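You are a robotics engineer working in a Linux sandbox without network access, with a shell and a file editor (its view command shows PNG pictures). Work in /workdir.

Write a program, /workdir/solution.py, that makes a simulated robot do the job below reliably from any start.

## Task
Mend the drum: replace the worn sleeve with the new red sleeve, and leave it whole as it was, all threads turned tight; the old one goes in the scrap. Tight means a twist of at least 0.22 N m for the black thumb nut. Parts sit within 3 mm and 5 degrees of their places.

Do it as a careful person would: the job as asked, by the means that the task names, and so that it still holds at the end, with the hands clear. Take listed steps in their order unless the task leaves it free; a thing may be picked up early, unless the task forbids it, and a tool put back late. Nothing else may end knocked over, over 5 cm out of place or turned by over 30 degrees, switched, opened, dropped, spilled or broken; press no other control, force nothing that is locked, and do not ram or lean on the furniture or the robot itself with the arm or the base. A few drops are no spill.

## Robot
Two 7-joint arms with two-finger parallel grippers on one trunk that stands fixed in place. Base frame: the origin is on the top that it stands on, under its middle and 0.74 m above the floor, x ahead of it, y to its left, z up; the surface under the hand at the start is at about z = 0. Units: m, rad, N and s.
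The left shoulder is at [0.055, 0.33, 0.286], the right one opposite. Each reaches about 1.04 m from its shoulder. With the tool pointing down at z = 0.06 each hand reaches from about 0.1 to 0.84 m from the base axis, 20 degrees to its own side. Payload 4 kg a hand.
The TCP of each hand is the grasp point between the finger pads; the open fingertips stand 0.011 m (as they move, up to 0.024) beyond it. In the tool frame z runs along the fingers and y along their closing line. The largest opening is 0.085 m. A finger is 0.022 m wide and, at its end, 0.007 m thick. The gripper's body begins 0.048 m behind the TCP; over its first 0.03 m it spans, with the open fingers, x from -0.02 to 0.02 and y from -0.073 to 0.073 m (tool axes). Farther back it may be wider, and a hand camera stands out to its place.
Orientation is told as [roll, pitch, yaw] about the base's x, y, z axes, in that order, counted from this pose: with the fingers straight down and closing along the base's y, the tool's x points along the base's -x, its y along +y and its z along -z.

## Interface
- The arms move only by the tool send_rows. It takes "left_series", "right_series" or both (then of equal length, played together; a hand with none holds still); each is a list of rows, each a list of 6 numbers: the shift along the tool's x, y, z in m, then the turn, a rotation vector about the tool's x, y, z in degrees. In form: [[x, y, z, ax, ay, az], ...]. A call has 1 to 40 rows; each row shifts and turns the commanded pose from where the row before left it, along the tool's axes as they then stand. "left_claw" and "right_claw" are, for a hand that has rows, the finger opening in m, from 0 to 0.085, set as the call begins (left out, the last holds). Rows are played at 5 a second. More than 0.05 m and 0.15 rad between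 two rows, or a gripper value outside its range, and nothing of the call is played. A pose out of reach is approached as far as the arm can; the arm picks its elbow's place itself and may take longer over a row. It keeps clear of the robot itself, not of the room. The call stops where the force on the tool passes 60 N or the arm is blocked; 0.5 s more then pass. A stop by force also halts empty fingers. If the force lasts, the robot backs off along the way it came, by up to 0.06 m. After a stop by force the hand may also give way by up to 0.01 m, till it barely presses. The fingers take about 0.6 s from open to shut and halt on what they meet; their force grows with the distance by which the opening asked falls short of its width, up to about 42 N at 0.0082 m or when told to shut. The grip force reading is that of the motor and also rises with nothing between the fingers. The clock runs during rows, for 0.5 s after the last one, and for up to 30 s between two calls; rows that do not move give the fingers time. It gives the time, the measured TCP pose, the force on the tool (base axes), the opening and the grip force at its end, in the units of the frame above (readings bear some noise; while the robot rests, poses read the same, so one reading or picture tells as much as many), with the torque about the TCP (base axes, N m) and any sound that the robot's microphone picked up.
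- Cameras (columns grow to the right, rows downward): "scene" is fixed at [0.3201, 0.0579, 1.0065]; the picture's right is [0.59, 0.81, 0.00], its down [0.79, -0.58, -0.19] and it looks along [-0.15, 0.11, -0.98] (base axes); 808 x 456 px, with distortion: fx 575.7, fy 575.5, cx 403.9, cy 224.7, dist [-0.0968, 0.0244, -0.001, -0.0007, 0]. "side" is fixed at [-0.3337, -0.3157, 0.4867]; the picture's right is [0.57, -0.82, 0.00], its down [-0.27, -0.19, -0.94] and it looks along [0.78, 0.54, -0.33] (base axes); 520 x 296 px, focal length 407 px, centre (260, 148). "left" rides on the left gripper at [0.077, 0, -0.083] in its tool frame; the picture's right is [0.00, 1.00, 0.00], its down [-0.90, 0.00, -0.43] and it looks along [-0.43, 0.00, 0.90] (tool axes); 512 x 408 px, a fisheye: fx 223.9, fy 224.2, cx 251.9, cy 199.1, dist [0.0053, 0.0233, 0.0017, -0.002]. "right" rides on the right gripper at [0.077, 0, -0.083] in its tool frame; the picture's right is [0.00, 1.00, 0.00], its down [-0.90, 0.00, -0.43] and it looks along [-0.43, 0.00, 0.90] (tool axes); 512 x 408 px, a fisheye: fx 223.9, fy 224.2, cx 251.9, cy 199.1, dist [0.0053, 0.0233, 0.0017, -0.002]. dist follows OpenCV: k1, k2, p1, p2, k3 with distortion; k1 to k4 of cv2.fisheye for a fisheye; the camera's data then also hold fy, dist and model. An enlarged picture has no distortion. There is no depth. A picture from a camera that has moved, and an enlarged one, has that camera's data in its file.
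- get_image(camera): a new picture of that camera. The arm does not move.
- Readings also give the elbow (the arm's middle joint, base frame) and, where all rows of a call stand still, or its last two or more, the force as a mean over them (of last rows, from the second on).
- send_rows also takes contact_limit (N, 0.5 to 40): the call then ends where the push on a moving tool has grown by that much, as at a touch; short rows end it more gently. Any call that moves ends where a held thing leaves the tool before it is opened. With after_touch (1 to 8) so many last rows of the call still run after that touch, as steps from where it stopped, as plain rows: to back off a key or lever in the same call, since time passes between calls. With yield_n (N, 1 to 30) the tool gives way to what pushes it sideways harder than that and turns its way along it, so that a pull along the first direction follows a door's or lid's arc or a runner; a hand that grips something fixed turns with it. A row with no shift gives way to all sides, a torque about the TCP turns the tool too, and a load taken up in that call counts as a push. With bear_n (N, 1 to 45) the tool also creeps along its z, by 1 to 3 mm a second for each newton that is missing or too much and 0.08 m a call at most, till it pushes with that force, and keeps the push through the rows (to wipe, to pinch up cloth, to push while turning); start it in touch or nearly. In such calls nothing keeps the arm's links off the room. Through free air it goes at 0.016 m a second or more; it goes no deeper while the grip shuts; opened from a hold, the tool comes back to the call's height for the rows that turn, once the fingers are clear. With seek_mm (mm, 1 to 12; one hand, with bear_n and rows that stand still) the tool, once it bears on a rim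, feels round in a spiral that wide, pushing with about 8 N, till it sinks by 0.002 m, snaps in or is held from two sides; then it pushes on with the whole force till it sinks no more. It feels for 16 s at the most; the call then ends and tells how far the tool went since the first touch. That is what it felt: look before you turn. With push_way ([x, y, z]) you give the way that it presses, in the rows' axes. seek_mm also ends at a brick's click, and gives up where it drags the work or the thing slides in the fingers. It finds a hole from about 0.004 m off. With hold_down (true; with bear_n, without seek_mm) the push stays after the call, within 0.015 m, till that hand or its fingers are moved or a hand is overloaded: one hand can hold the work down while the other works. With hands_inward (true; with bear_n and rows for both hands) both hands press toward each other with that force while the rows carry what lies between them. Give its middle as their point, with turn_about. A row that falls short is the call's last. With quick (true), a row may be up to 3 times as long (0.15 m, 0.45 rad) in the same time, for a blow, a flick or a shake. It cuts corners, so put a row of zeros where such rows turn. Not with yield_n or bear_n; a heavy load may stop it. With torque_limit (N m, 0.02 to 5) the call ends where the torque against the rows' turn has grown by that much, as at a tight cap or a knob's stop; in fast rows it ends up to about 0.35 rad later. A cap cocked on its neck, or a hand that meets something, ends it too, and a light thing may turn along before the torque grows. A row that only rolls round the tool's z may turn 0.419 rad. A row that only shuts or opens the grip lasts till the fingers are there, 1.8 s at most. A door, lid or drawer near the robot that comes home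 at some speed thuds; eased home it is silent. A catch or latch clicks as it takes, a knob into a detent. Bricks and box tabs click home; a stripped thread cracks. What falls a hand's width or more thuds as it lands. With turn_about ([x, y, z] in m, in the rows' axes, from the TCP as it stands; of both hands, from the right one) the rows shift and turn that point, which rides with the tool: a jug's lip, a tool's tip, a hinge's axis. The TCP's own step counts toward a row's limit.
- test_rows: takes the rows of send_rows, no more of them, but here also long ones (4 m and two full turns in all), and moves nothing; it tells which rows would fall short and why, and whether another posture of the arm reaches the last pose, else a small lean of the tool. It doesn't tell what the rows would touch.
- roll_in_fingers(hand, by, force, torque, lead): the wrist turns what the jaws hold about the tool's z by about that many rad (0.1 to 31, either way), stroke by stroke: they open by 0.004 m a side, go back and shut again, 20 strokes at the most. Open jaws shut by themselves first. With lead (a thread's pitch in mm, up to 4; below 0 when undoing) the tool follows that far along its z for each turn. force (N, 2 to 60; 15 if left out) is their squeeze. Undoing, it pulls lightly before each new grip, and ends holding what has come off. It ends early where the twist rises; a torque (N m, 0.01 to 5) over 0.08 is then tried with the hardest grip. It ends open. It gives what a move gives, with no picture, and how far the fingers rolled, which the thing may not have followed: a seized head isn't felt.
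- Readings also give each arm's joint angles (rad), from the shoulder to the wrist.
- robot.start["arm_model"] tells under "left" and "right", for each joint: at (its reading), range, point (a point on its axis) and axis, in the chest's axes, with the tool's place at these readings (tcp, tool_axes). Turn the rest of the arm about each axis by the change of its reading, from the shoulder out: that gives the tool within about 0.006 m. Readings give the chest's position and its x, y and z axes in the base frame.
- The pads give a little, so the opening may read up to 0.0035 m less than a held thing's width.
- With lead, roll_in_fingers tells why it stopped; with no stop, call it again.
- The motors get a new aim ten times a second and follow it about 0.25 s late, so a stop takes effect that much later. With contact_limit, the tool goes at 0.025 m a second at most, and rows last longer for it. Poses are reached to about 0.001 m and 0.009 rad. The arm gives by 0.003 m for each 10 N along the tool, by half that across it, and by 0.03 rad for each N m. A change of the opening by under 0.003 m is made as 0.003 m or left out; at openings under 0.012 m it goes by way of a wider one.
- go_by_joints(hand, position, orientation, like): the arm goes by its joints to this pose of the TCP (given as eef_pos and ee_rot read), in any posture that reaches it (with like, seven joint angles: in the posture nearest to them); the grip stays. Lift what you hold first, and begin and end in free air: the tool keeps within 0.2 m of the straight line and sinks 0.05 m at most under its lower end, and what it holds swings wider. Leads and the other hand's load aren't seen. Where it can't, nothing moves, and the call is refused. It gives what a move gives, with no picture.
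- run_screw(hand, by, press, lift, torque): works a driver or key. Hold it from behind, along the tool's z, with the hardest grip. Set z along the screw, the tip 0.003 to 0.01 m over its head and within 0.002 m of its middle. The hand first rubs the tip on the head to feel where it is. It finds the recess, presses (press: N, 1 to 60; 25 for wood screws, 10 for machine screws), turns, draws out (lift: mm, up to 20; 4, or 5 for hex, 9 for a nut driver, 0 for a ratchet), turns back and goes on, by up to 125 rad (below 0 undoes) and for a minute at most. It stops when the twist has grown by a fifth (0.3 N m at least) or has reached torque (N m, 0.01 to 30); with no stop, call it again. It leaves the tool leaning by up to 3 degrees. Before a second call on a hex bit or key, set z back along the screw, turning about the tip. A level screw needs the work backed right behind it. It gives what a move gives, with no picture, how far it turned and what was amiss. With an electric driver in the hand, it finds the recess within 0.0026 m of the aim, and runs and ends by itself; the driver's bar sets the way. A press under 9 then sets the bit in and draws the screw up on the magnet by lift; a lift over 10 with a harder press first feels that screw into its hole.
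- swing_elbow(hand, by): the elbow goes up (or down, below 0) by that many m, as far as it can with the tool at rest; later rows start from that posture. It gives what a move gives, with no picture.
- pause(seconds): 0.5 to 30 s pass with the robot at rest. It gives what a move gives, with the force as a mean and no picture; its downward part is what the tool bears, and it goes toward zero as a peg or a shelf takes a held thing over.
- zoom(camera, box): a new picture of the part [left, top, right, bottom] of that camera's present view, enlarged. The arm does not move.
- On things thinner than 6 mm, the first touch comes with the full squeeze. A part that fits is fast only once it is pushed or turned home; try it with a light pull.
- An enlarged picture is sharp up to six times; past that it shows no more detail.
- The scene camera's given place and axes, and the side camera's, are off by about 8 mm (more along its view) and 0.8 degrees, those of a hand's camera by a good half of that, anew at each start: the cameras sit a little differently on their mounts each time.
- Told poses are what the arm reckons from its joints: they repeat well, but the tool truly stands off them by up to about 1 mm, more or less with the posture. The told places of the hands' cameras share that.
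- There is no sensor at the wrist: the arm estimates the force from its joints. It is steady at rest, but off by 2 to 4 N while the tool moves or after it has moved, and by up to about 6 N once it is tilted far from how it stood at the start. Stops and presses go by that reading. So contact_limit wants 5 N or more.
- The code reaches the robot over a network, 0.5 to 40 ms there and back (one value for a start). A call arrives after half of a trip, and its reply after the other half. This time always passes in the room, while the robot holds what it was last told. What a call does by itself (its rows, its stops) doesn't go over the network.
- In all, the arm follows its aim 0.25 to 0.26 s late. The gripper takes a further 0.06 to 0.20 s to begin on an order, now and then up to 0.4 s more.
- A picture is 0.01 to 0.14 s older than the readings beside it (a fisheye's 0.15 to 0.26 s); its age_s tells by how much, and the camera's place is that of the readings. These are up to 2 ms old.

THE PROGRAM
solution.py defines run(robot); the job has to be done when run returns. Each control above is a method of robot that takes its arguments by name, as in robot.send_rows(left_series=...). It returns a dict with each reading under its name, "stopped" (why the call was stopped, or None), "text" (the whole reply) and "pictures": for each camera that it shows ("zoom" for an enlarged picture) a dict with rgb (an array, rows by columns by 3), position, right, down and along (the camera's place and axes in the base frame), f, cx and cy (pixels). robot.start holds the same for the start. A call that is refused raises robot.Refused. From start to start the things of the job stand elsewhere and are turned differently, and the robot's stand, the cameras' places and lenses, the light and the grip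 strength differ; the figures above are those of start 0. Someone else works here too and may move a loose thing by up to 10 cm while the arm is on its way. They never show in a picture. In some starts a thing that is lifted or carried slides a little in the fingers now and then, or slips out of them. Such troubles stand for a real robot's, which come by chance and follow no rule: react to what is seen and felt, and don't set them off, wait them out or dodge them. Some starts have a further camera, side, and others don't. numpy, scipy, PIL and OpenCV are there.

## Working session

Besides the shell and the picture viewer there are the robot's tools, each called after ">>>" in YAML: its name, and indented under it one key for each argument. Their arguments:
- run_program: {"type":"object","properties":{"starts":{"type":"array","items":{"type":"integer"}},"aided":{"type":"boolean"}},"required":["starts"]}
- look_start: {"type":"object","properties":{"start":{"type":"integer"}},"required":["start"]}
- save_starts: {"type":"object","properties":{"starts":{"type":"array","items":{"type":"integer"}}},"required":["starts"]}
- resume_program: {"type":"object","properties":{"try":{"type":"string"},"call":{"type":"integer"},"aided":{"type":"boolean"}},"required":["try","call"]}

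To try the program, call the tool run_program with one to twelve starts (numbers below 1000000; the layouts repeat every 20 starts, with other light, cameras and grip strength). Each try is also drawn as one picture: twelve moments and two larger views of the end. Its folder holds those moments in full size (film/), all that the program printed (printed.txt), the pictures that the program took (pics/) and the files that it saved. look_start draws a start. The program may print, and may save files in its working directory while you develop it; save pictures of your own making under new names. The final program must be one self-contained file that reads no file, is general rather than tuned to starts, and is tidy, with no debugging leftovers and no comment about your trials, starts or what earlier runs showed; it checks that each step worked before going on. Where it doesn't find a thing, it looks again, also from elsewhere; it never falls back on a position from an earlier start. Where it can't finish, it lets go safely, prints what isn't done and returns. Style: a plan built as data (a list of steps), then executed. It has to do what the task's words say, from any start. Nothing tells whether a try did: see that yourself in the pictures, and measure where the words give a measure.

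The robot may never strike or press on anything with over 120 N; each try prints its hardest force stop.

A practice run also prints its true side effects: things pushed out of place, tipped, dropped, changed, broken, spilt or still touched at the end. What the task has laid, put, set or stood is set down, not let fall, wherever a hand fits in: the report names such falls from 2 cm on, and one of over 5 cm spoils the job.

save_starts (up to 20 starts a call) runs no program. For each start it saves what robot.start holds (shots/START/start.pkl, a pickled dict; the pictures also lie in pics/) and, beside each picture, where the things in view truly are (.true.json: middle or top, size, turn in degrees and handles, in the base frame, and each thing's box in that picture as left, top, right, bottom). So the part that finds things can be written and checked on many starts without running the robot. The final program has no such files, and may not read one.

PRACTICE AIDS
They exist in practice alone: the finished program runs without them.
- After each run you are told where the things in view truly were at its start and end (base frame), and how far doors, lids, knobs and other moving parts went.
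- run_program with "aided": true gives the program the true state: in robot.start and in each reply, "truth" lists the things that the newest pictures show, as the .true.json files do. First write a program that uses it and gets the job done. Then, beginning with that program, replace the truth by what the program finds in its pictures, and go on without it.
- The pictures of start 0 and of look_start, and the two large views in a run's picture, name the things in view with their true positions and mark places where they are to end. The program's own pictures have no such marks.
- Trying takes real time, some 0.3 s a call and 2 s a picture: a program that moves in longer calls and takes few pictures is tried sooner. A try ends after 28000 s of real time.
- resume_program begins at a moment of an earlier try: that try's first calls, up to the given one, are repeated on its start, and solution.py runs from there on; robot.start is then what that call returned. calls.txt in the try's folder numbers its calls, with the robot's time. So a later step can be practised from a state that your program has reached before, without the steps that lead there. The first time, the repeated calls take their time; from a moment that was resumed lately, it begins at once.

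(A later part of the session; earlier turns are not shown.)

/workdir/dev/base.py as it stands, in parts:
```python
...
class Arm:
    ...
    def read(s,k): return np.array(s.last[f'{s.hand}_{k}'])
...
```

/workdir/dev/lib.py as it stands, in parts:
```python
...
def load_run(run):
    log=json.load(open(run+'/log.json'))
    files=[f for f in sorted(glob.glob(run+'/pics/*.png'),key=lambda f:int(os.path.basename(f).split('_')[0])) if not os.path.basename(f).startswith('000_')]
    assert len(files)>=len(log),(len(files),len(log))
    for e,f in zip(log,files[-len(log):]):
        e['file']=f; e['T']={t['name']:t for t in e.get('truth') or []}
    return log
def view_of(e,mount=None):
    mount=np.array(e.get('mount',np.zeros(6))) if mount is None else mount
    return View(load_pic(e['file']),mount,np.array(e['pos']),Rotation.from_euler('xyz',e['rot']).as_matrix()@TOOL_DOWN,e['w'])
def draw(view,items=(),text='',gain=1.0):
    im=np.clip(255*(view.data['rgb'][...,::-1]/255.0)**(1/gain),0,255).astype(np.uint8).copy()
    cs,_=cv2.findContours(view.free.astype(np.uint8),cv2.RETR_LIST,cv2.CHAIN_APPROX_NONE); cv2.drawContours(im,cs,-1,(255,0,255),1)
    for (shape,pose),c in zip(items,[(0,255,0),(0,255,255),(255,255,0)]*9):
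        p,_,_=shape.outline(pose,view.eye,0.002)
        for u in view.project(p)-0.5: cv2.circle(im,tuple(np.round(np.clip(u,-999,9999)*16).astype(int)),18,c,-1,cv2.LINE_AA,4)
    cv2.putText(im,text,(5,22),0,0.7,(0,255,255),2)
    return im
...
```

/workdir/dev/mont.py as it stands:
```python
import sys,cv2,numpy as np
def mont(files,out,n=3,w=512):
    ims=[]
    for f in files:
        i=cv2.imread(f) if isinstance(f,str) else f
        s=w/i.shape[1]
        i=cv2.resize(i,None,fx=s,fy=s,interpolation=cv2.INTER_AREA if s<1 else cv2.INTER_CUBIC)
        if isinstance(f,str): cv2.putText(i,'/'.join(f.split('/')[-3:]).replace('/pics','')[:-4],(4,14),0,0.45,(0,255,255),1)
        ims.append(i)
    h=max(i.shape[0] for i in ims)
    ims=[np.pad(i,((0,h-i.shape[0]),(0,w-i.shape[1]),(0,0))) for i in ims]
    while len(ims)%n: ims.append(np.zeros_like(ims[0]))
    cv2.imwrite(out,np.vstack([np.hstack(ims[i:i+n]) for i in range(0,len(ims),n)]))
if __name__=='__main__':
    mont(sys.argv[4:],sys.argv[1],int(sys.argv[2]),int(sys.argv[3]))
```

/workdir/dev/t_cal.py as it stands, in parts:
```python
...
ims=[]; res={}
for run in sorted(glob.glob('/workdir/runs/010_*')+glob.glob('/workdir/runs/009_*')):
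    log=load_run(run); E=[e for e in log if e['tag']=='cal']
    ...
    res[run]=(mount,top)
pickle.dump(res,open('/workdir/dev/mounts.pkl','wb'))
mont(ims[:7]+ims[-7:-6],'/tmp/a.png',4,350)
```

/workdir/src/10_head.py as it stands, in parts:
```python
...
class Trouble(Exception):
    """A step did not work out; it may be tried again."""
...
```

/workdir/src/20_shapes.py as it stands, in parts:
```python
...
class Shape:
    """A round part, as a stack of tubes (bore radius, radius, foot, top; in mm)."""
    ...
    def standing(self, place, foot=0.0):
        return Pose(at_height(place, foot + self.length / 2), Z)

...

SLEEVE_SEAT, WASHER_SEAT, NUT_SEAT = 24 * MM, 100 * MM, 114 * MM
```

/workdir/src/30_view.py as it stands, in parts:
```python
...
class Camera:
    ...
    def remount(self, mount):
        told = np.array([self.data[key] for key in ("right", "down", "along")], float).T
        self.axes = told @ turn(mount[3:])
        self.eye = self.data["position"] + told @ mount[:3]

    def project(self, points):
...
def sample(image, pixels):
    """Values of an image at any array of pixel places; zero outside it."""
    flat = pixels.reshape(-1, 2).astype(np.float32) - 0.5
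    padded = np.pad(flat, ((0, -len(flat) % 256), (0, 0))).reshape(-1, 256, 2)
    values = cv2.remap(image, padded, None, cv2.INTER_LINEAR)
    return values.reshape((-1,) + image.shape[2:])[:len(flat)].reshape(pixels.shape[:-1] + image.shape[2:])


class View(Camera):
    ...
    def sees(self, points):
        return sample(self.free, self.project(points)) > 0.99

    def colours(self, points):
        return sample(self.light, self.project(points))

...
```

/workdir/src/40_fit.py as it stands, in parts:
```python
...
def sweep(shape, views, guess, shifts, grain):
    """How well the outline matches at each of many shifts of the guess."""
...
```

View /tmp/a.png

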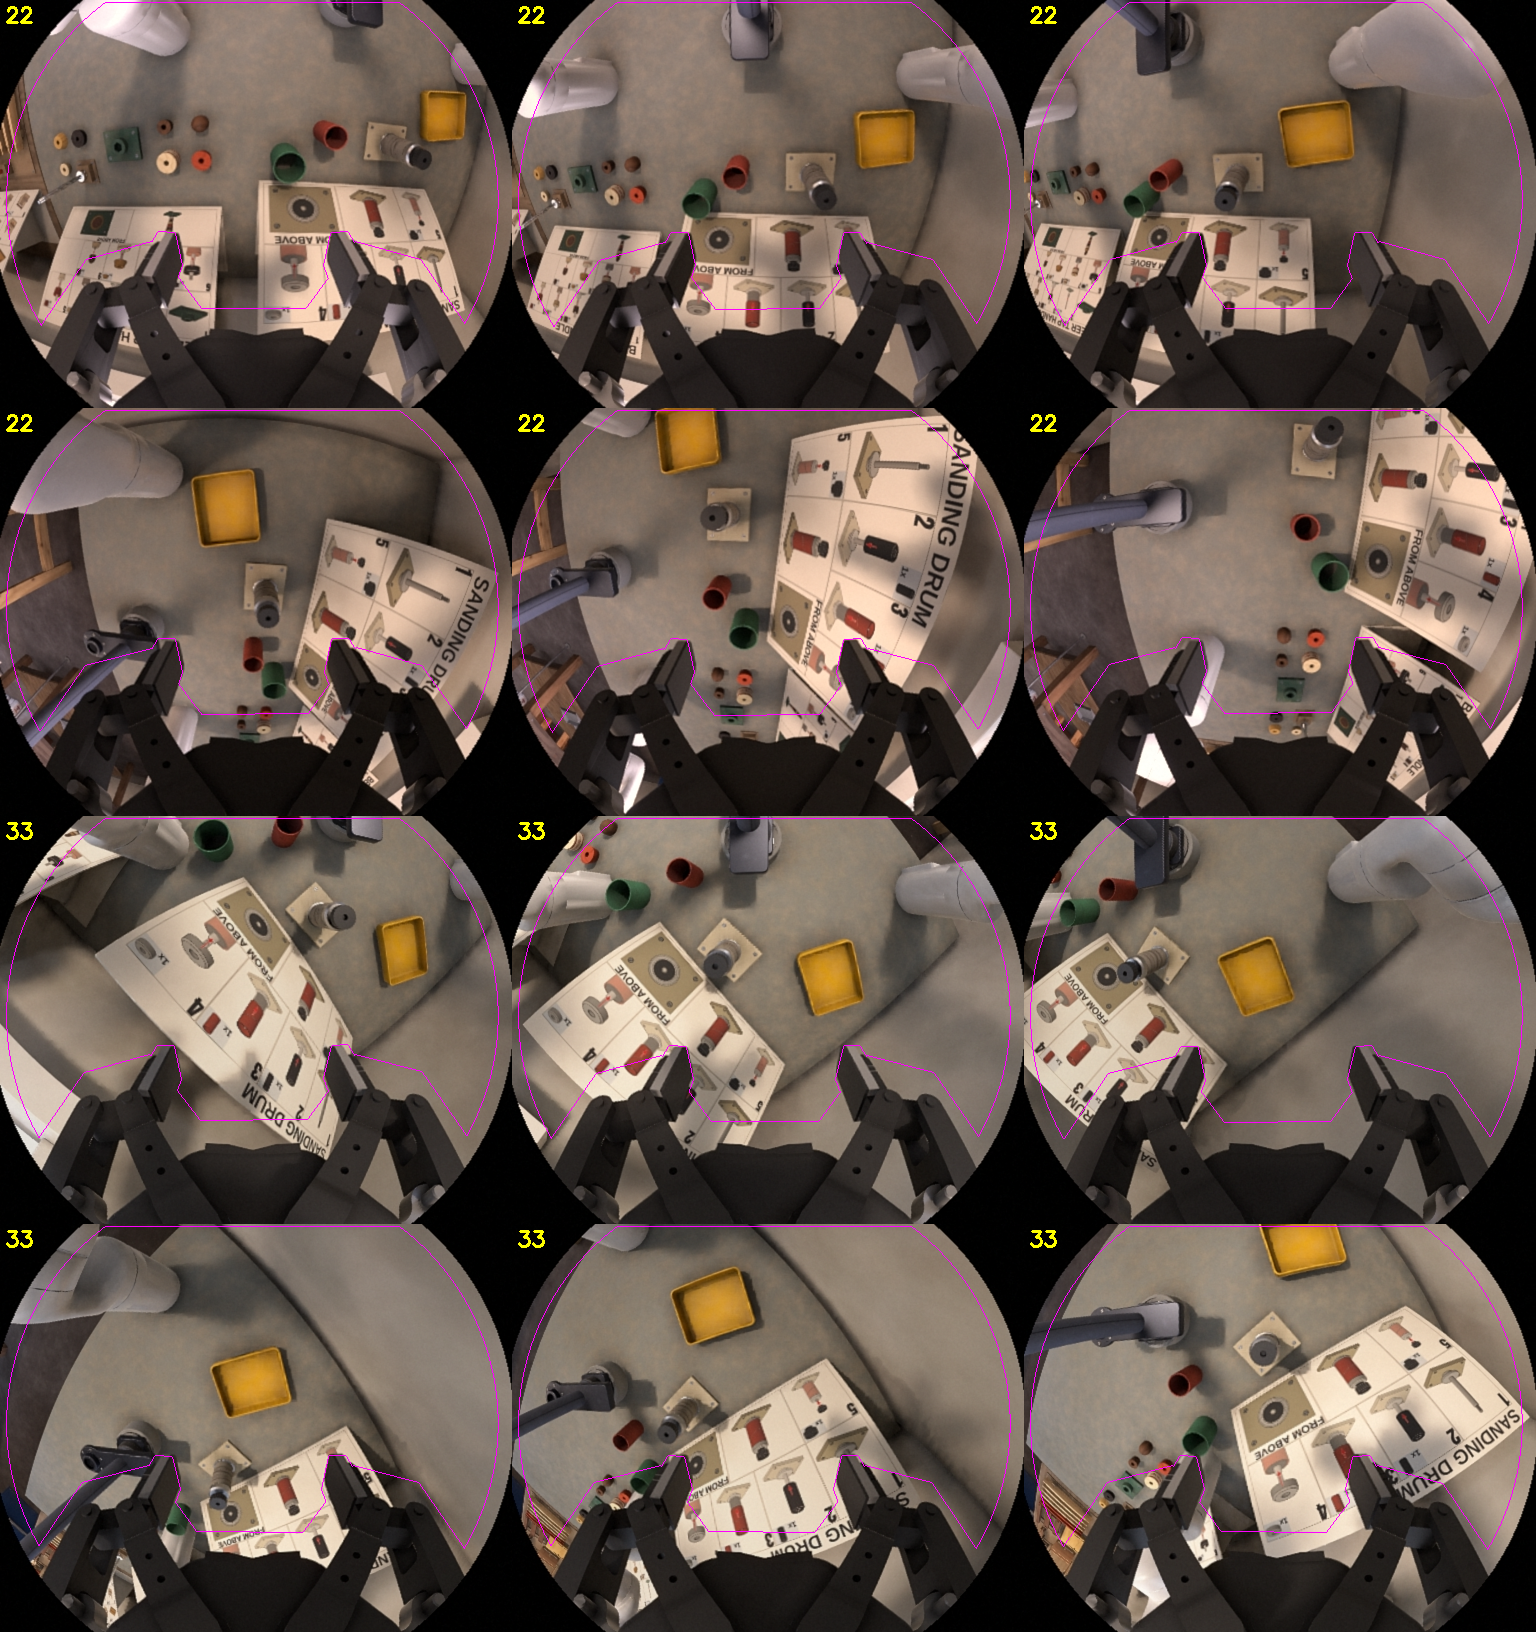

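```bash
cd /workdir; cat > /tmp/m.py <<'E'
exec(open('/workdir/dev/lib.py').read())
for s in range(20):
    T={}
    for f in glob.glob(f'shots/{s}/pics/*.true.json'):
        j=json.load(open(f))
        j=j if isinstance(j,list) else j.get('things',j)
        for t in j: T[t['name']]=t
    def g(n):
        t=T.get(n)
        return '%6.3f %6.3f %5.0f'%(t['centre'][0],t['centre'][1],t['yaw']) if t else ' '*19
    print('%2d'%s,'|'.join(g(n) for n in ('worn sleeve','scrap tray','red sleeve','wide green sleeve','leaflet')))
ims=[]
for run in sorted(glob.glob('runs/010*')):
    log=load_run(run)
    ims.append(draw(view_of(log[1]),text=run[-2:]))
mont(ims,'/tmp/a.png',4,384)
E
python /tmp/m.py
```

```text
 0  0.325  0.160   -90| 0.276  0.341   -98| 0.267 -0.014   -16| 0.365 -0.060    90| 0.558  0.075   -94
 1  0.325  0.110   -90| 0.379  0.298   -91| 0.306 -0.016  -146| 0.365 -0.110    90| 0.566  0.143   -87
 2  0.275  0.110   -90| 0.194  0.262   -81| 0.261 -0.033    10| 0.315 -0.110    90| 0.469  0.046   -93
 3  0.375  0.110   -90| 0.303  0.306   -53| 0.389 -0.017   -15| 0.415 -0.110    90| 0.599  0.048   -89
 4  0.325  0.110   -90| 0.242  0.279   -54| 0.339 -0.034   134| 0.365 -0.110    90| 0.568  0.130   -92
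 5  0.375  0.160   -90| 0.382  0.339   -71| 0.324 -0.038   106| 0.415 -0.060    90| 0.572  0.075   -90
 6  0.375  0.110   -90| 0.317  0.258   -78| 0.257  0.042    23| 0.415 -0.110    90| 0.573  0.015   -89
 7  0.325  0.110   -90| 0.254  0.247   -89| 0.360  0.003   -40| 0.365 -0.110    90| 0.556  0.037   -93
 8  0.325  0.110   -90| 0.383  0.285   -78| 0.245  0.163   160| 0.365 -0.110    90| 0.575  0.096   -89
 9  0.375  0.110   -90| 0.301  0.288   -75| 0.241 -0.092   -67| 0.415 -0.110    90| 0.620  0.168   -87
10  0.375  0.110   -90| 0.355  0.279   -91| 0.203  0.090   -52| 0.415 -0.110    90| 0.587  0.062   -87
11  0.202 -0.046  -135| 0.257  0.120  -103| 0.222 -0.141    99| 0.074 -0.230    45| 0.362 -0.216  -134
12  0.375  0.110   -90| 0.279  0.233   -72| 0.175  0.033   -15| 0.415 -0.110    90| 0.575  0.066   -91
13  0.202 -0.046  -135| 0.251  0.153  -160| 0.054 -0.112   -42|                   | 0.360 -0.134  -143
14  0.202 -0.046  -135| 0.232  0.120  -119| 0.174 -0.159  -133| 0.074 -0.230    45| 0.420 -0.140  -132
15  0.275  0.110   -90| 0.232  0.307  -107| 0.092 -0.077   151| 0.315 -0.110    90| 0.455  0.178   -88
16  0.375  0.110   -90| 0.292  0.254   -74| 0.281 -0.065   130| 0.415 -0.110    90| 0.630  0.023   -90
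17  0.202 -0.046  -135| 0.332  0.115  -126| 0.090 -0.064  -152|                   | 0.351 -0.199  -132
18  0.275  0.110   -90| 0.210  0.259   -94| 0.232  0.014    40| 0.315 -0.110    90| 0.500  0.032   -89
19  0.375  0.110   -90| 0.282  0.299   -79| 0.404  0.238   -14| 0.415 -0.110    90| 0.576  0.028   -89
```

View /tmp/a.png

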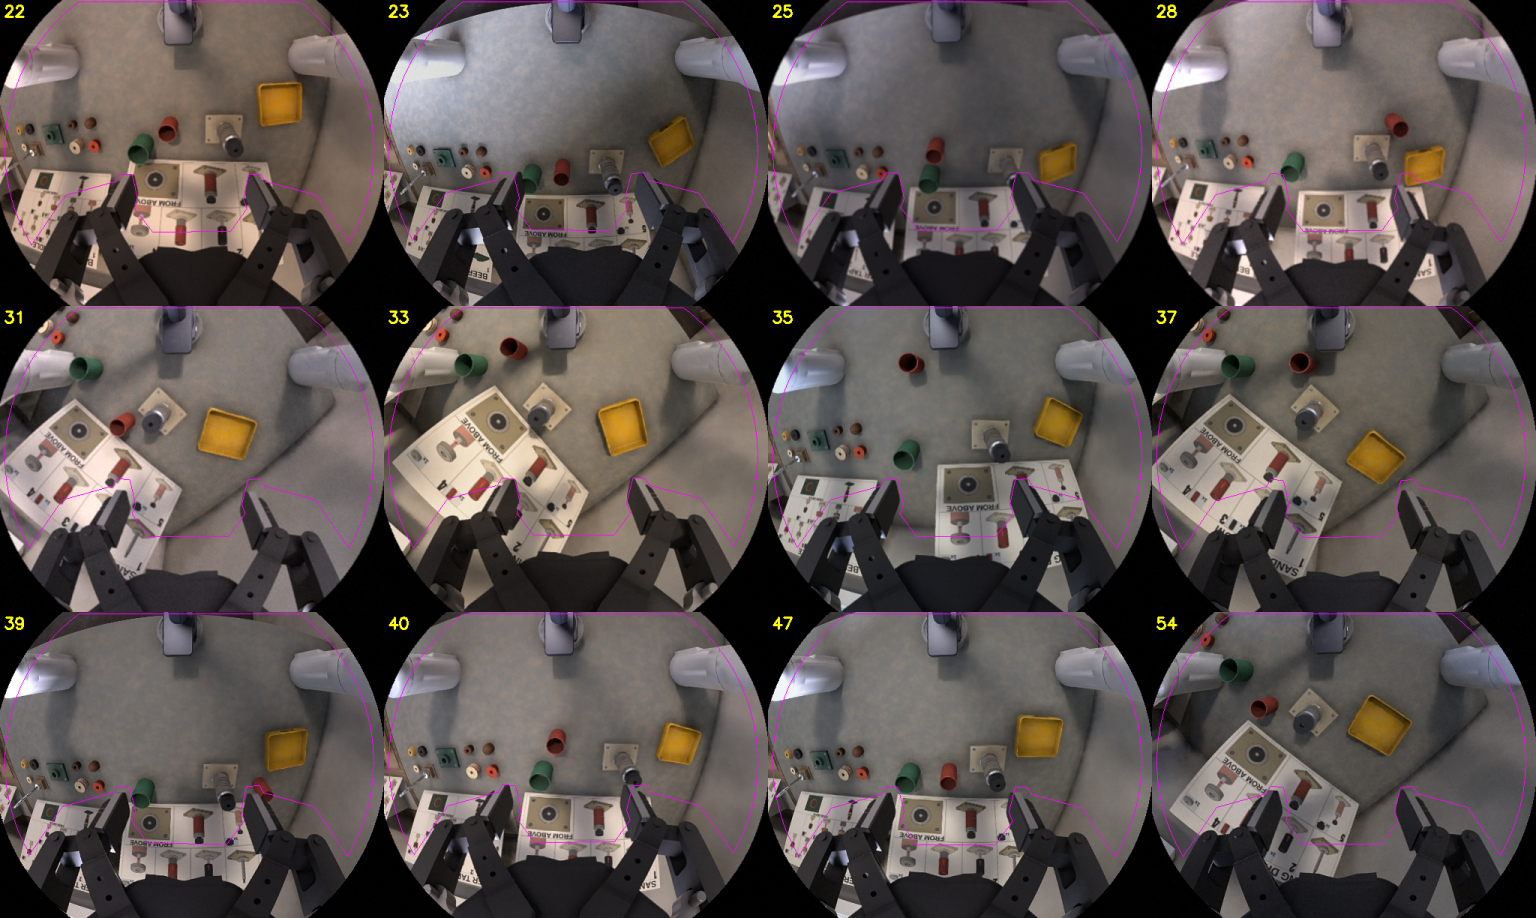

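```bash
cd /workdir; cat > /tmp/m.py <<'E'
exec(open('/workdir/dev/lib.py').read())
def bare(view):
    smooth=cv2.GaussianBlur(view.light,(0,0),1.2)
    slope=np.sqrt((cv2.Sobel(smooth,-1,1,0)**2+cv2.Sobel(smooth,-1,0,1)**2).mean(2))/8
    return smooth,slope
ims=[]
for run in ['010_start22','010_start23','010_start25','010_start33','010_start54','010_start39']:
    log=load_run('runs/'+run)
    for e in (log[0],log[3]):
        v=view_of(e); s,g=bare(v)
        m=((g<0.02)&(v.free>0)).astype(np.uint8)
        m=cv2.morphologyEx(m,cv2.MORPH_OPEN,cv2.getStructuringElement(cv2.MORPH_ELLIPSE,(5,5)))
        n,lab,st,_=cv2.connectedComponentsWithStats(m,connectivity=4)
        big=1+np.argmax(st[1:,4])
        im=draw(v,text=run[-2:]); im[lab==big]=im[lab==big]//2+np.array([0,100,0],np.uint8)
        im[(lab!=big)&(lab>0)]=im[(lab!=big)&(lab>0)]//2+np.array([100,0,0],np.uint8)
        ims.append(im)
        print(run,np.percentile(g[lab==big],[50,90,99])*100,np.median(s[lab==big],0),np.percentile((s[...,0]-s[...,1])[lab==big],[1,50,99]),np.percentile((s[...,2]-s[...,1])[lab==big],[1,50,99]))
mont(ims,'/tmp/a.png',4,384)
E
python /tmp/m.py
```

```text
010_start22 [0.64 1.36 1.9 ] [4.94 4.82 4.71] [0.07 0.12 0.16] [-0.15 -0.1  -0.04]
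010_start22 [0.64 1.39 1.9 ] [4.83 4.7  4.59] [0.09 0.13 0.17] [-0.17 -0.12 -0.07]
010_start23 [0.81 1.48 1.9 ] [4.89 4.89 4.93] [-0.03  0.01  0.09] [-0.13  0.04  0.08]
010_start23 [0.9  1.57 1.93] [4.64 4.61 4.58] [-0.02  0.04  0.1 ] [-0.14 -0.03  0.06]
010_start25 [0.65 1.31 1.87] [4.62 4.59 4.61] [-0.01  0.03  0.06] [-0.02  0.02  0.1 ]
010_start25 [0.64 1.43 1.9 ] [4.46 4.42 4.42] [-0.01  0.03  0.07] [-0.06  0.    0.06]
010_start33 [0.67 1.5  1.92] [4.93 4.83 4.7 ] [0.06 0.09 0.12] [-0.16 -0.13 -0.1 ]
010_start33 [0.34 0.71 1.45] [4.98 4.89 4.8 ] [0.07 0.08 0.12] [-0.13 -0.08 -0.07]
010_start54 [0.77 1.49 1.91] [4.59 4.57 4.53] [-0.01  0.02  0.06] [-0.06 -0.03  0.01]
010_start54 [0.49 0.89 1.42] [4.55 4.52 4.53] [-0.    0.02  0.05] [-0.03  0.02  0.03]
010_start39 [0.62 1.29 1.87] [4.78 4.74 4.72] [-0.01  0.04  0.07] [-0.06 -0.02  0.04]
010_start39 [0.7  1.42 1.9 ] [4.56 4.52 4.49] [-0.01  0.05  0.08] [-0.08 -0.03  0.03]
```

View /tmp/a.png

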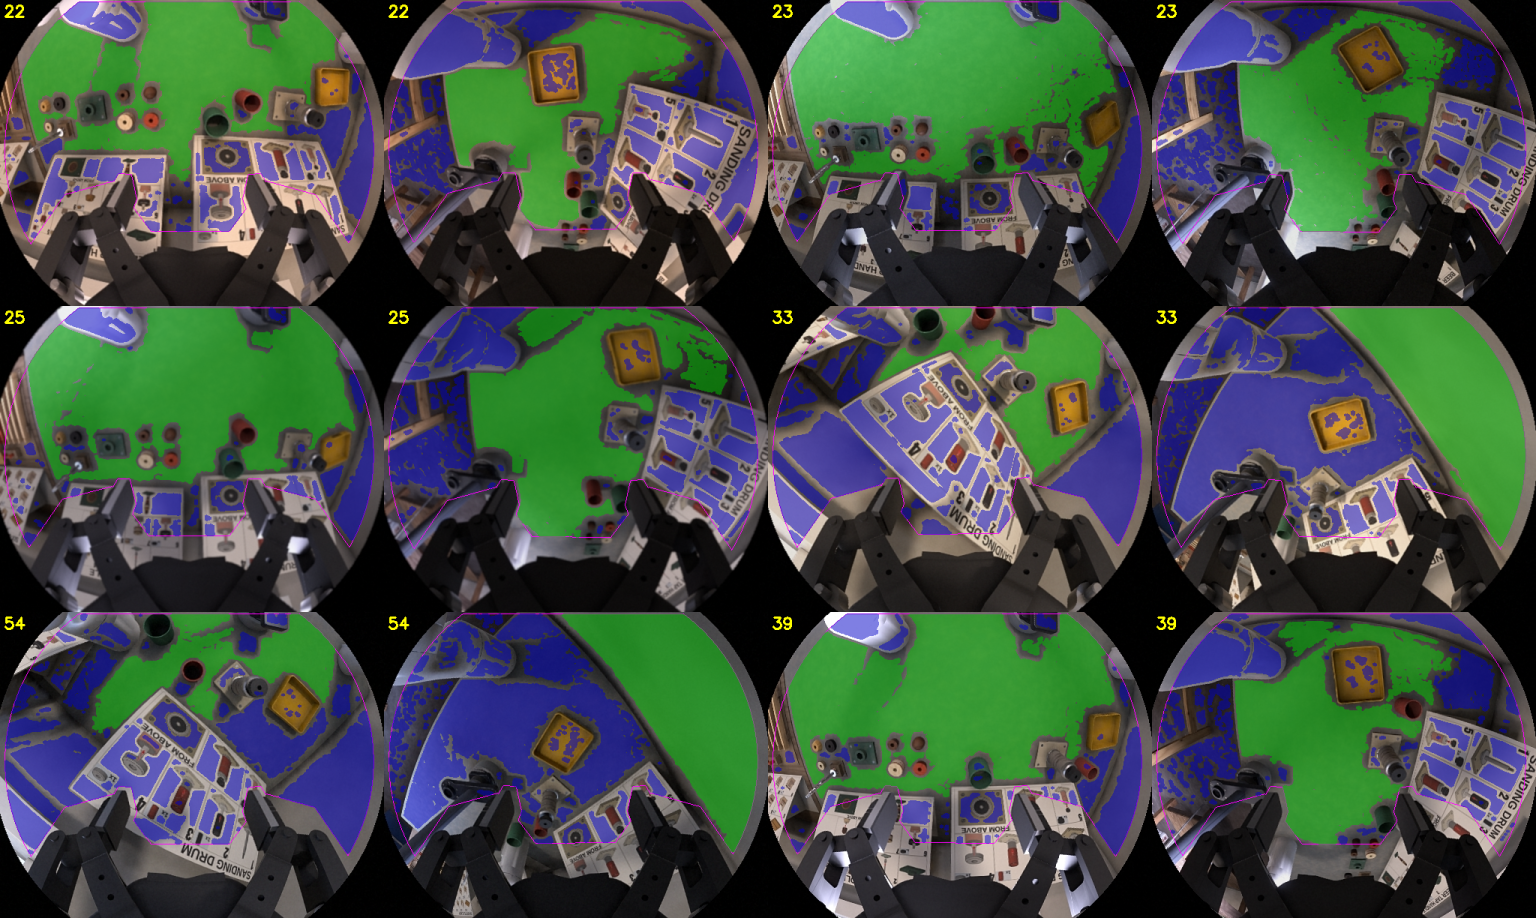

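```bash
cd /workdir; cat > src/50_bench.py <<'E'


# ---------------------------------------------------------------- the bench as a whole

CELL = 5 * MM
GRID = np.stack(np.meshgrid(np.arange(-0.15, 0.65, CELL), np.arange(-0.45, 0.55, CELL), 0.0,
                            indexing="ij"), -1)[:, :, 0]
LEVELS = np.arange(0, 0.32, 2 * CELL)
MAST = (GRID[..., 0] < 0.065) & (np.abs(GRID[..., 1]) < 0.04)
TRAY_SIZE, TRAY_RIM, TRAY_FLOOR = np.array([0.13, 0.11]), 30 * MM, 4 * MM


def around(place):
    """The distance of every cell from a place."""
    return np.hypot(GRID[..., 0] - place[0], GRID[..., 1] - place[1])


def cell_of(points):
    index = np.round((np.asarray(points)[..., :2] - GRID[0, 0, :2]) / CELL).astype(int)
    return tuple(np.moveaxis(np.clip(index, 0, np.array(GRID.shape[:2]) - 1), -1, 0))


def vote(views, masks, height):
    """For each cell, how many pictures show their mask at that height, and how many show the place."""
    ayes = voters = 0.0
    for view, mask in zip(views, masks):
        pixels = view.project(GRID + height * Z)
        ayes = ayes + sample(mask * view.free, pixels)
        voters = voters + sample(view.free, pixels)
    return ayes, voters


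def peaks(score, floor, count, apart=0.03):
    """The places of the highest separate peaks of a map."""
    score, places = score.copy(), []
    while len(places) < count and score.max() > floor:
        places.append(GRID[np.unravel_index(np.argmax(score), score.shape)])
        score[around(places[-1]) < apart] = -np.inf
    return places


def tints(colours):
    """How far red exceeds green, and green exceeds blue."""
    return colours[..., 0] - colours[..., 1], colours[..., 1] - colours[..., 2]


def is_red(colours):
    warm, sallow = tints(colours)
    return (warm > 0.4) & (sallow < 0.6 * warm)


def is_yellow(colours):
    warm, sallow = tints(colours)
    return (sallow > 0.55) & (sallow > warm) & (warm > 0.1)


def plain_patches(view):
    """A numbering of the picture's patches that have no edges in them."""
    smooth = cv2.GaussianBlur(view.light, (0, 0), 1.2)
    slope = np.sqrt((cv2.Sobel(smooth, -1, 1, 0) ** 2 + cv2.Sobel(smooth, -1, 0, 1) ** 2).mean(2)) / 8
    plain = ndimage.binary_opening((slope < 0.025) & (view.free > 0), iterations=2)
    return ndimage.label(plain)[0]


class Survey:
    """What wide pictures from several places tell of the bench."""

    def __init__(self, views):
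        self.views = views
        patches = [plain_patches(view) for view in views]
        ayes, voters = vote(views, [patch > 0 for patch in patches], 0.0)
        regions = ndimage.label((ayes > voters - 0.5) & (voters > 1.5))[0]
        near = (regions > 0) & (around([0.15, 0.05]) < 0.25)
        if not near.any():
            raise Trouble("the bench top is not to be seen")
        cells = GRID[regions == np.bincount(regions[near]).argmax()]
        self.tops = []
        for view, patch in zip(views, patches):
            hits = sample(patch.astype(np.float32), view.project(cells[view.sees(cells)]))
            hits = np.bincount(hits[hits == np.round(hits)].astype(int), minlength=1)
            self.tops.append(np.isin(patch, 1 + np.flatnonzero(hits[1:] > 20)))
        self.neutral = np.median(np.vstack([view.light[top] for view, top in zip(views, self.tops)]), 0)

    def heights(self):
        """An upper bound on how high things stand on each cell."""
        tops = [ndimage.binary_dilation(top, iterations=2) for top in self.tops]
        heights, solid = np.zeros(GRID.shape[:2]), np.ones(GRID.shape[:2], bool)
        for level in LEVELS:
            solid &= vote(self.views, tops, level)[0] < 0.5
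            heights[solid] = level + 2 * CELL
        heights = ndimage.grey_opening(heights, size=2)
        return np.maximum(heights, 0.1 * MAST)

    def red_places(self):
        reds = [is_red(view.light - self.neutral) for view in self.views]
        shares = [ayes / (voters + 0.5) for ayes, voters in (vote(self.views, reds, z) for z in (0.02, 0.04, 0.06))]
        return peaks(ndimage.gaussian_filter(shares[0] + 0.5 * sum(shares[1:]), 2), 0.5, 4)

    def changed_places(self, earlier):
        """Where something low has turned up since an earlier survey from the same places."""
        changes = []
        for view, top, old in zip(self.views, self.tops, earlier.views):
            change = cv2.GaussianBlur(view.light - old.light, (0, 0), 1.5)
            change = np.linalg.norm(change - cv2.GaussianBlur(change, (0, 0), 25), axis=2)
            changes.append(np.clip(change / 0.2, 0, 1) * ~top)
        ayes, voters = vote(self.views, changes, 0.012)
        return peaks(ndimage.gaussian_filter(ayes / (voters + 0.5), 2), 0.25, 10, 0.04)

    def drum_places(self):
        cells = GRID[(around([0.25, 0.05]) < 0.3)]
        score = np.full(GRID.shape[:2], -np.inf)
        score[cell_of(cells)] = sweep(DRUM, self.views, DRUM.standing(0 * Z), cells, CELL)
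        darks = [(view.light - self.neutral).mean(2) < -0.15 for view in self.views]
        ayes, voters = vote(self.views, darks, NUT_SEAT + 0.015)
        return peaks(score * ndimage.uniform_filter(ayes / (voters + 0.5), 3), 0, 4)


def find_tray(views, neutral):
    """The tray's middle and how much of a tray was seen there."""
    ayes, voters = vote(views, [is_yellow(view.light - neutral) for view in views], 0.8 * TRAY_RIM)
    evidence = ((2 * ayes - voters) / np.maximum(voters, 1)).astype(np.float32)
    span = np.arange(-22, 23) * CELL
    best = (-np.inf, None)
    for yaw in np.arange(0, np.pi, 0.1):
        along = np.abs(np.add.outer(span * np.cos(yaw), span * np.sin(yaw))) - TRAY_SIZE[0] / 2
        across = np.abs(np.add.outer(-span * np.sin(yaw), span * np.cos(yaw))) - TRAY_SIZE[1] / 2
        outside = np.maximum(along, across)
        inside = np.clip(0.5 - outside / CELL, 0, 1)
        score = cv2.filter2D(evidence, -1, inside / inside.sum(), borderType=cv2.BORDER_CONSTANT)
        if score.max() > best[0]:
            best = (score.max(), peaks(score, -np.inf, 1)[0])
    return best[1], float(best[0])
E
python - <<'E'
import re
p='/workdir/src/20_shapes.py'; s=open(p).read()
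s=s.replace('''
SLEEVE_SEAT,''','''DRUM = Shape([(0, 21.4, 0, 114), (0, 10, 114, 123), (0, 16.8, 123, 137)],
             [(21.4, 24, 1), (21.4, 100, 1), (21.4, 113, 1), (16.6, 123, 1), (16.6, 137, 2), (4, 137, 2)])

SLEEVE_SEAT,''')
open(p,'w').write(s)
E
cat > dev/t_survey.py <<'E'
exec(open('/workdir/dev/lib.py').read())
import pickle
M=pickle.load(open('/workdir/dev/mounts.pkl','rb'))
ims=[]
for run in sorted(glob.glob('/workdir/runs/010_*')+glob.glob('/workdir/runs/009_*')):
    log=load_run(run); T={}
    for e in log: T.update(e['T'])
    V=[view_of(e) for e in log if e['tag']=='survey']
    t0=time.time(); S=Survey(V); d=S.drum_places(); t1=time.time()
    err=lambda p,n:np.round((p-np.array(T[n]['centre']))[:2]*1e3).astype(int).tolist()
    for v in V: v.remount(M[run][0])
    S=Survey(V); H=S.heights(); r=S.red_places(); tr=find_tray(V,S.neutral)
    print(run[-7:],'drum',[err(p,'worn sleeve') for p in d[:3]],'red',[err(p,'red sleeve') for p in r],'tray',err(tr[0],'scrap tray'),'%.2f'%tr[1],'%.1f %.1f'%(t1-t0,time.time()-t1))
    im=cv2.applyColorMap((H[::-1,::-1]/0.32*255).astype(np.uint8),cv2.COLORMAP_TURBO); im=cv2.resize(im,None,fx=2,fy=2,interpolation=0)
    for n,t in T.items():
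        if 'centre' in t and n!='leaflet':
            i,j=cell_of(t['centre']); cv2.circle(im,(2*(H.shape[1]-1-int(j)),2*(H.shape[0]-1-int(i))),int(t['size'][0]/CELL),(255,255,255),1)
    cv2.putText(im,run[-2:],(5,22),0,0.7,(0,255,255),2); ims.append(im)
mont(ims[2:],'/tmp/a.png',4,400)
E
python dev/t_survey.py
```

```text
start17 drum [] red [[0, -1], [235, -81], [0, 29], [-5, -31]] tray [3, 0] 0.94 0.9 0.3
_start5 drum [] red [[1, 3], [81, -177], [201, 138], [6, -27]] tray [-2, 1] 0.95 0.8 0.3
start22 drum [] red [[4, -2], [49, -227], [154, 103], [4, -32]] tray [1, -2] 0.94 1.3 0.5
start23 drum [] red [[1, 2], [166, 87], [21, -243], [31, -3]] tray [2, 4] 0.97 1.4 0.5
start25 drum [] red [[1, 3], [201, 138], [86, -172], [6, -27]] tray [3, 1] 0.95 1.3 0.5
start28 drum [] red [[0, 2], [280, -43], [110, -423], [-5, -28]] tray [-3, 0] 0.93 1.4 0.5
start31 drum [] red [[3, -9], [118, -24], [3, 21], [-252, -184]] tray [3, 0] 0.93 1.4 0.5
start33 drum [] red [[1, 2], [296, 37], [-19, -23], [-84, -213]] tray [4, -3] 0.93 1.4 0.5
start35 drum [] red [[-2, -3], [218, -183], [308, 282], [3, 27]] tray [3, 3] 0.95 1.4 0.5
start37 drum [] red [[0, 4], [235, -86], [-5, -26], [-120, -261]] tray [3, 0] 0.94 1.4 0.5
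start39 drum [] red [[1, 2], [126, -193], [1, -498], [26, 22]] tray [3, 1] 0.95 1.5 0.5
start40 drum [] red [[3, -1], [248, 119], [93, -196], [3, -31]] tray [4, -1] 0.95 1.5 0.5
start47 drum [] red [[0, 2], [150, 62], [0, -263], [20, -23]] tray [-3, 3] 0.92 1.3 0.5
start54 drum [] red [[-4, -1], [401, -291], [381, -266], [226, 69]] tray [-2, -5] 0.92 1.4 0.5/workdir/src/50_bench.py:115: RuntimeWarning: invalid value encountered in multiply
  return peaks(score * ndimage.uniform_filter(ayes / (voters + 0.5), 3), 0, 4)
```

View /tmp/a.png

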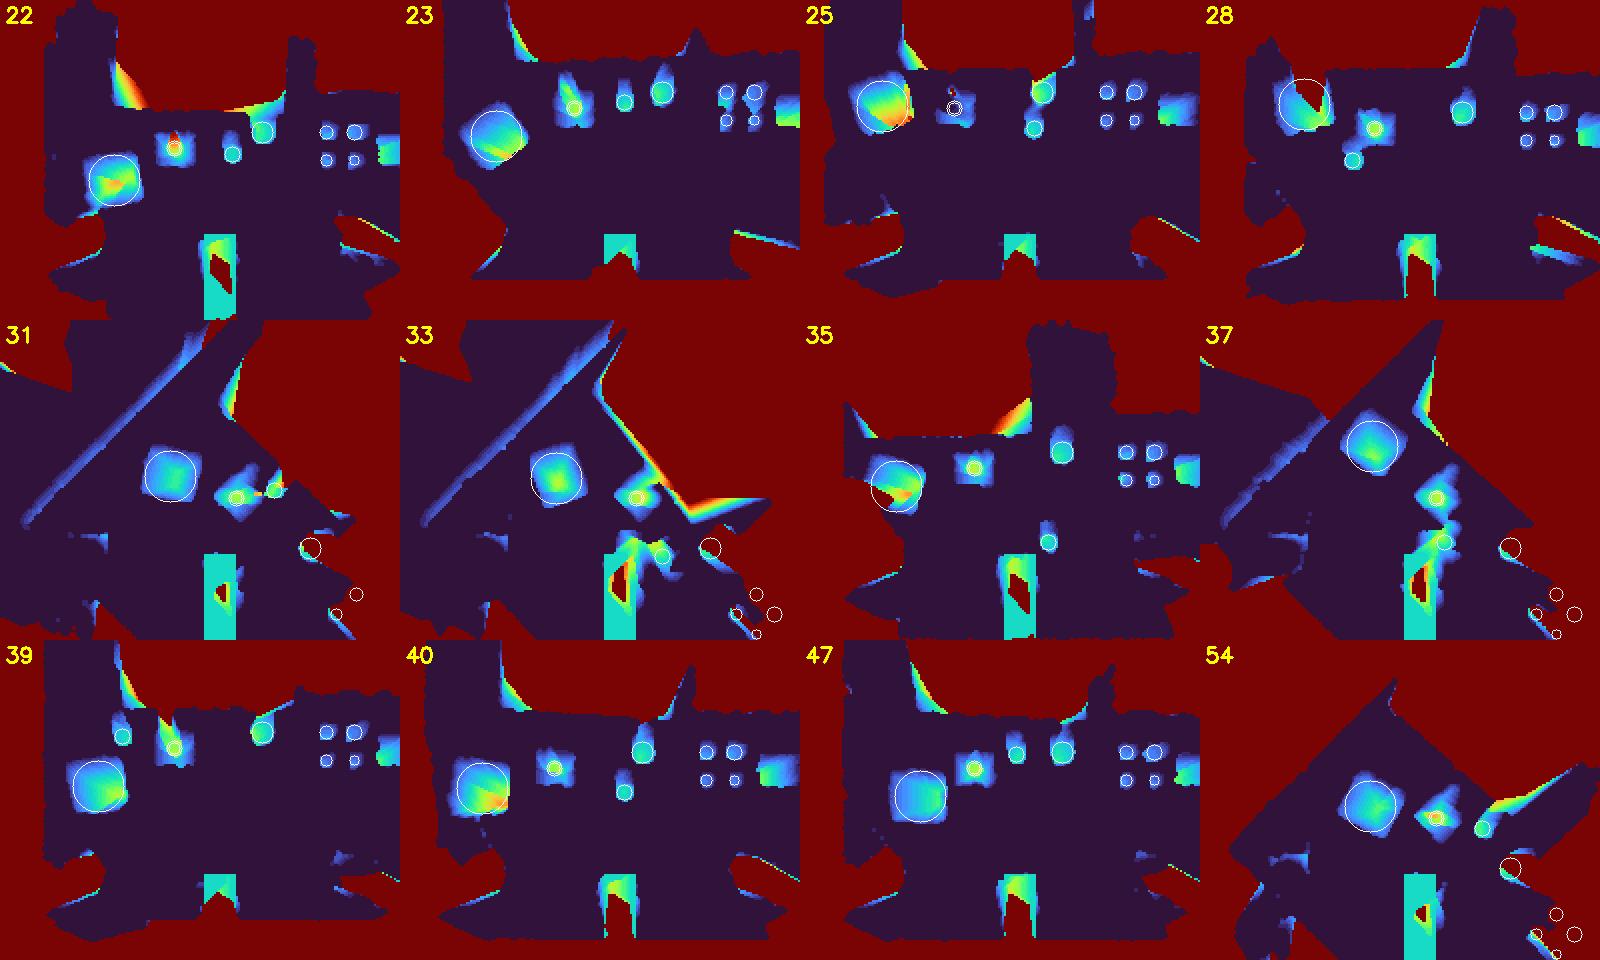

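```bash
cd /workdir; python - <<'E'
p='/workdir/src/50_bench.py'; s=open(p).read()
s=s.replace("score = np.full(GRID.shape[:2], -np.inf)\n        score[cell_of","score = np.zeros(GRID.shape[:2])\n        score[cell_of")
s=s.replace('''        cells = GRID[regions == np.bincount(regions[near]).argmax()]
''','''        self.bare = regions == np.bincount(regions[near]).argmax()
        cells = GRID[self.bare]
''')
s=s.replace('''        heights = ndimage.grey_opening(heights, size=2)
        return np.maximum(heights, 0.1 * MAST)
''','''        bench = np.zeros(GRID.shape[:2], np.uint8)
        cv2.fillConvexPoly(bench, cv2.convexHull(np.argwhere(self.bare)[:, ::-1].astype(np.int32)), 1)
        heights[~ndimage.binary_dilation(bench, iterations=8) & (heights == 0)] = LEVELS[-1]
        return np.maximum(ndimage.grey_opening(heights, size=2), 0.1 * MAST)
''')
s=s.replace("ayes / (voters + 0.5), 3), 0, 4)","ayes / (voters + 0.5), 3), 0, 4)")
open(p,'w').write(s)
E
python dev/t_survey.py | cut -c1-90; grep -h -m3 -A12 "roll_in" runs/006_start1/calls.txt | head -30; ls runs/006_start1
```

```text
start17 drum [[-2, -4], [128, -104], [133, 96]] red [[0, -1], [235, -81], [0, 29], [-5, -3
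_start5 drum [[0, 0], [140, -60], [-60, -190]] red [[1, 3], [81, -177], [201, 138], [6, -2
start22 drum [[0, 0], [-260, -95], [-320, -100]] red [[4, -2], [49, -227], [154, 103], [4,
start23 drum [[5, 5], [30, -165], [0, -125]] red [[1, 2], [166, 87], [21, -243], [31, -3]]
start25 drum [[0, 5], [-365, -150], [-420, -145]] red [[1, 3], [201, 138], [86, -172], [6,
start28 drum [[-5, -10], [-370, -105], [-85, 45]] red [[0, 2], [280, -43], [110, -423], [-
start31 drum [[8, -4], [23, -94], [18, -64]] red [[3, -9], [118, -24], [3, 21], [-252, -18
start33 drum [[-2, 1], [-122, -44], [-247, 61]] red [[1, 2], [296, 37], [-19, -23], [-84, 
start35 drum [[0, 0], [-40, -350], [-265, -100]] red [[-2, -3], [218, -183], [308, 282], [
start37 drum [[3, 1], [-102, -9], [-102, 26]] red [[0, 4], [235, -86], [-5, -26], [-120, -
start39 drum [[0, 0], [145, -60], [-375, -100]] red [[1, 2], [126, -193], [1, -498], [26, 
start40 drum [[-5, 0], [-315, -150], [-360, -135]] red [[3, -1], [248, 119], [93, -196], [
start47 drum [[-5, 0], [-315, -100], [-370, -90]] red [[0, 2], [150, 62], [0, -263], [20, 
start54 drum [[-7, 1], [-27, -89], [-117, -144]] red [[-4, -1], [401, -291], [381, -266], 
8 77.2 s roll_in_fingers
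9 77.3 s zoom
10 152.1 s roll_in_fingers
11 152.2 s zoom
12 227.9 s roll_in_fingers
13 228.0 s zoom
14 237.6 s roll_in_fingers
15 237.6 s zoom
16 237.7 s get_image
17 237.7 s zoom
18 237.7 s get_image
19 239.1 s send_rows
20 241.8 s send_rows
21 241.9 s zoom
22 243.4 s send_rows
23 244.9 s send_rows
24 247.2 s send_rows
calls.txt
film
film.png
pics
printed.txt
solution.py
```

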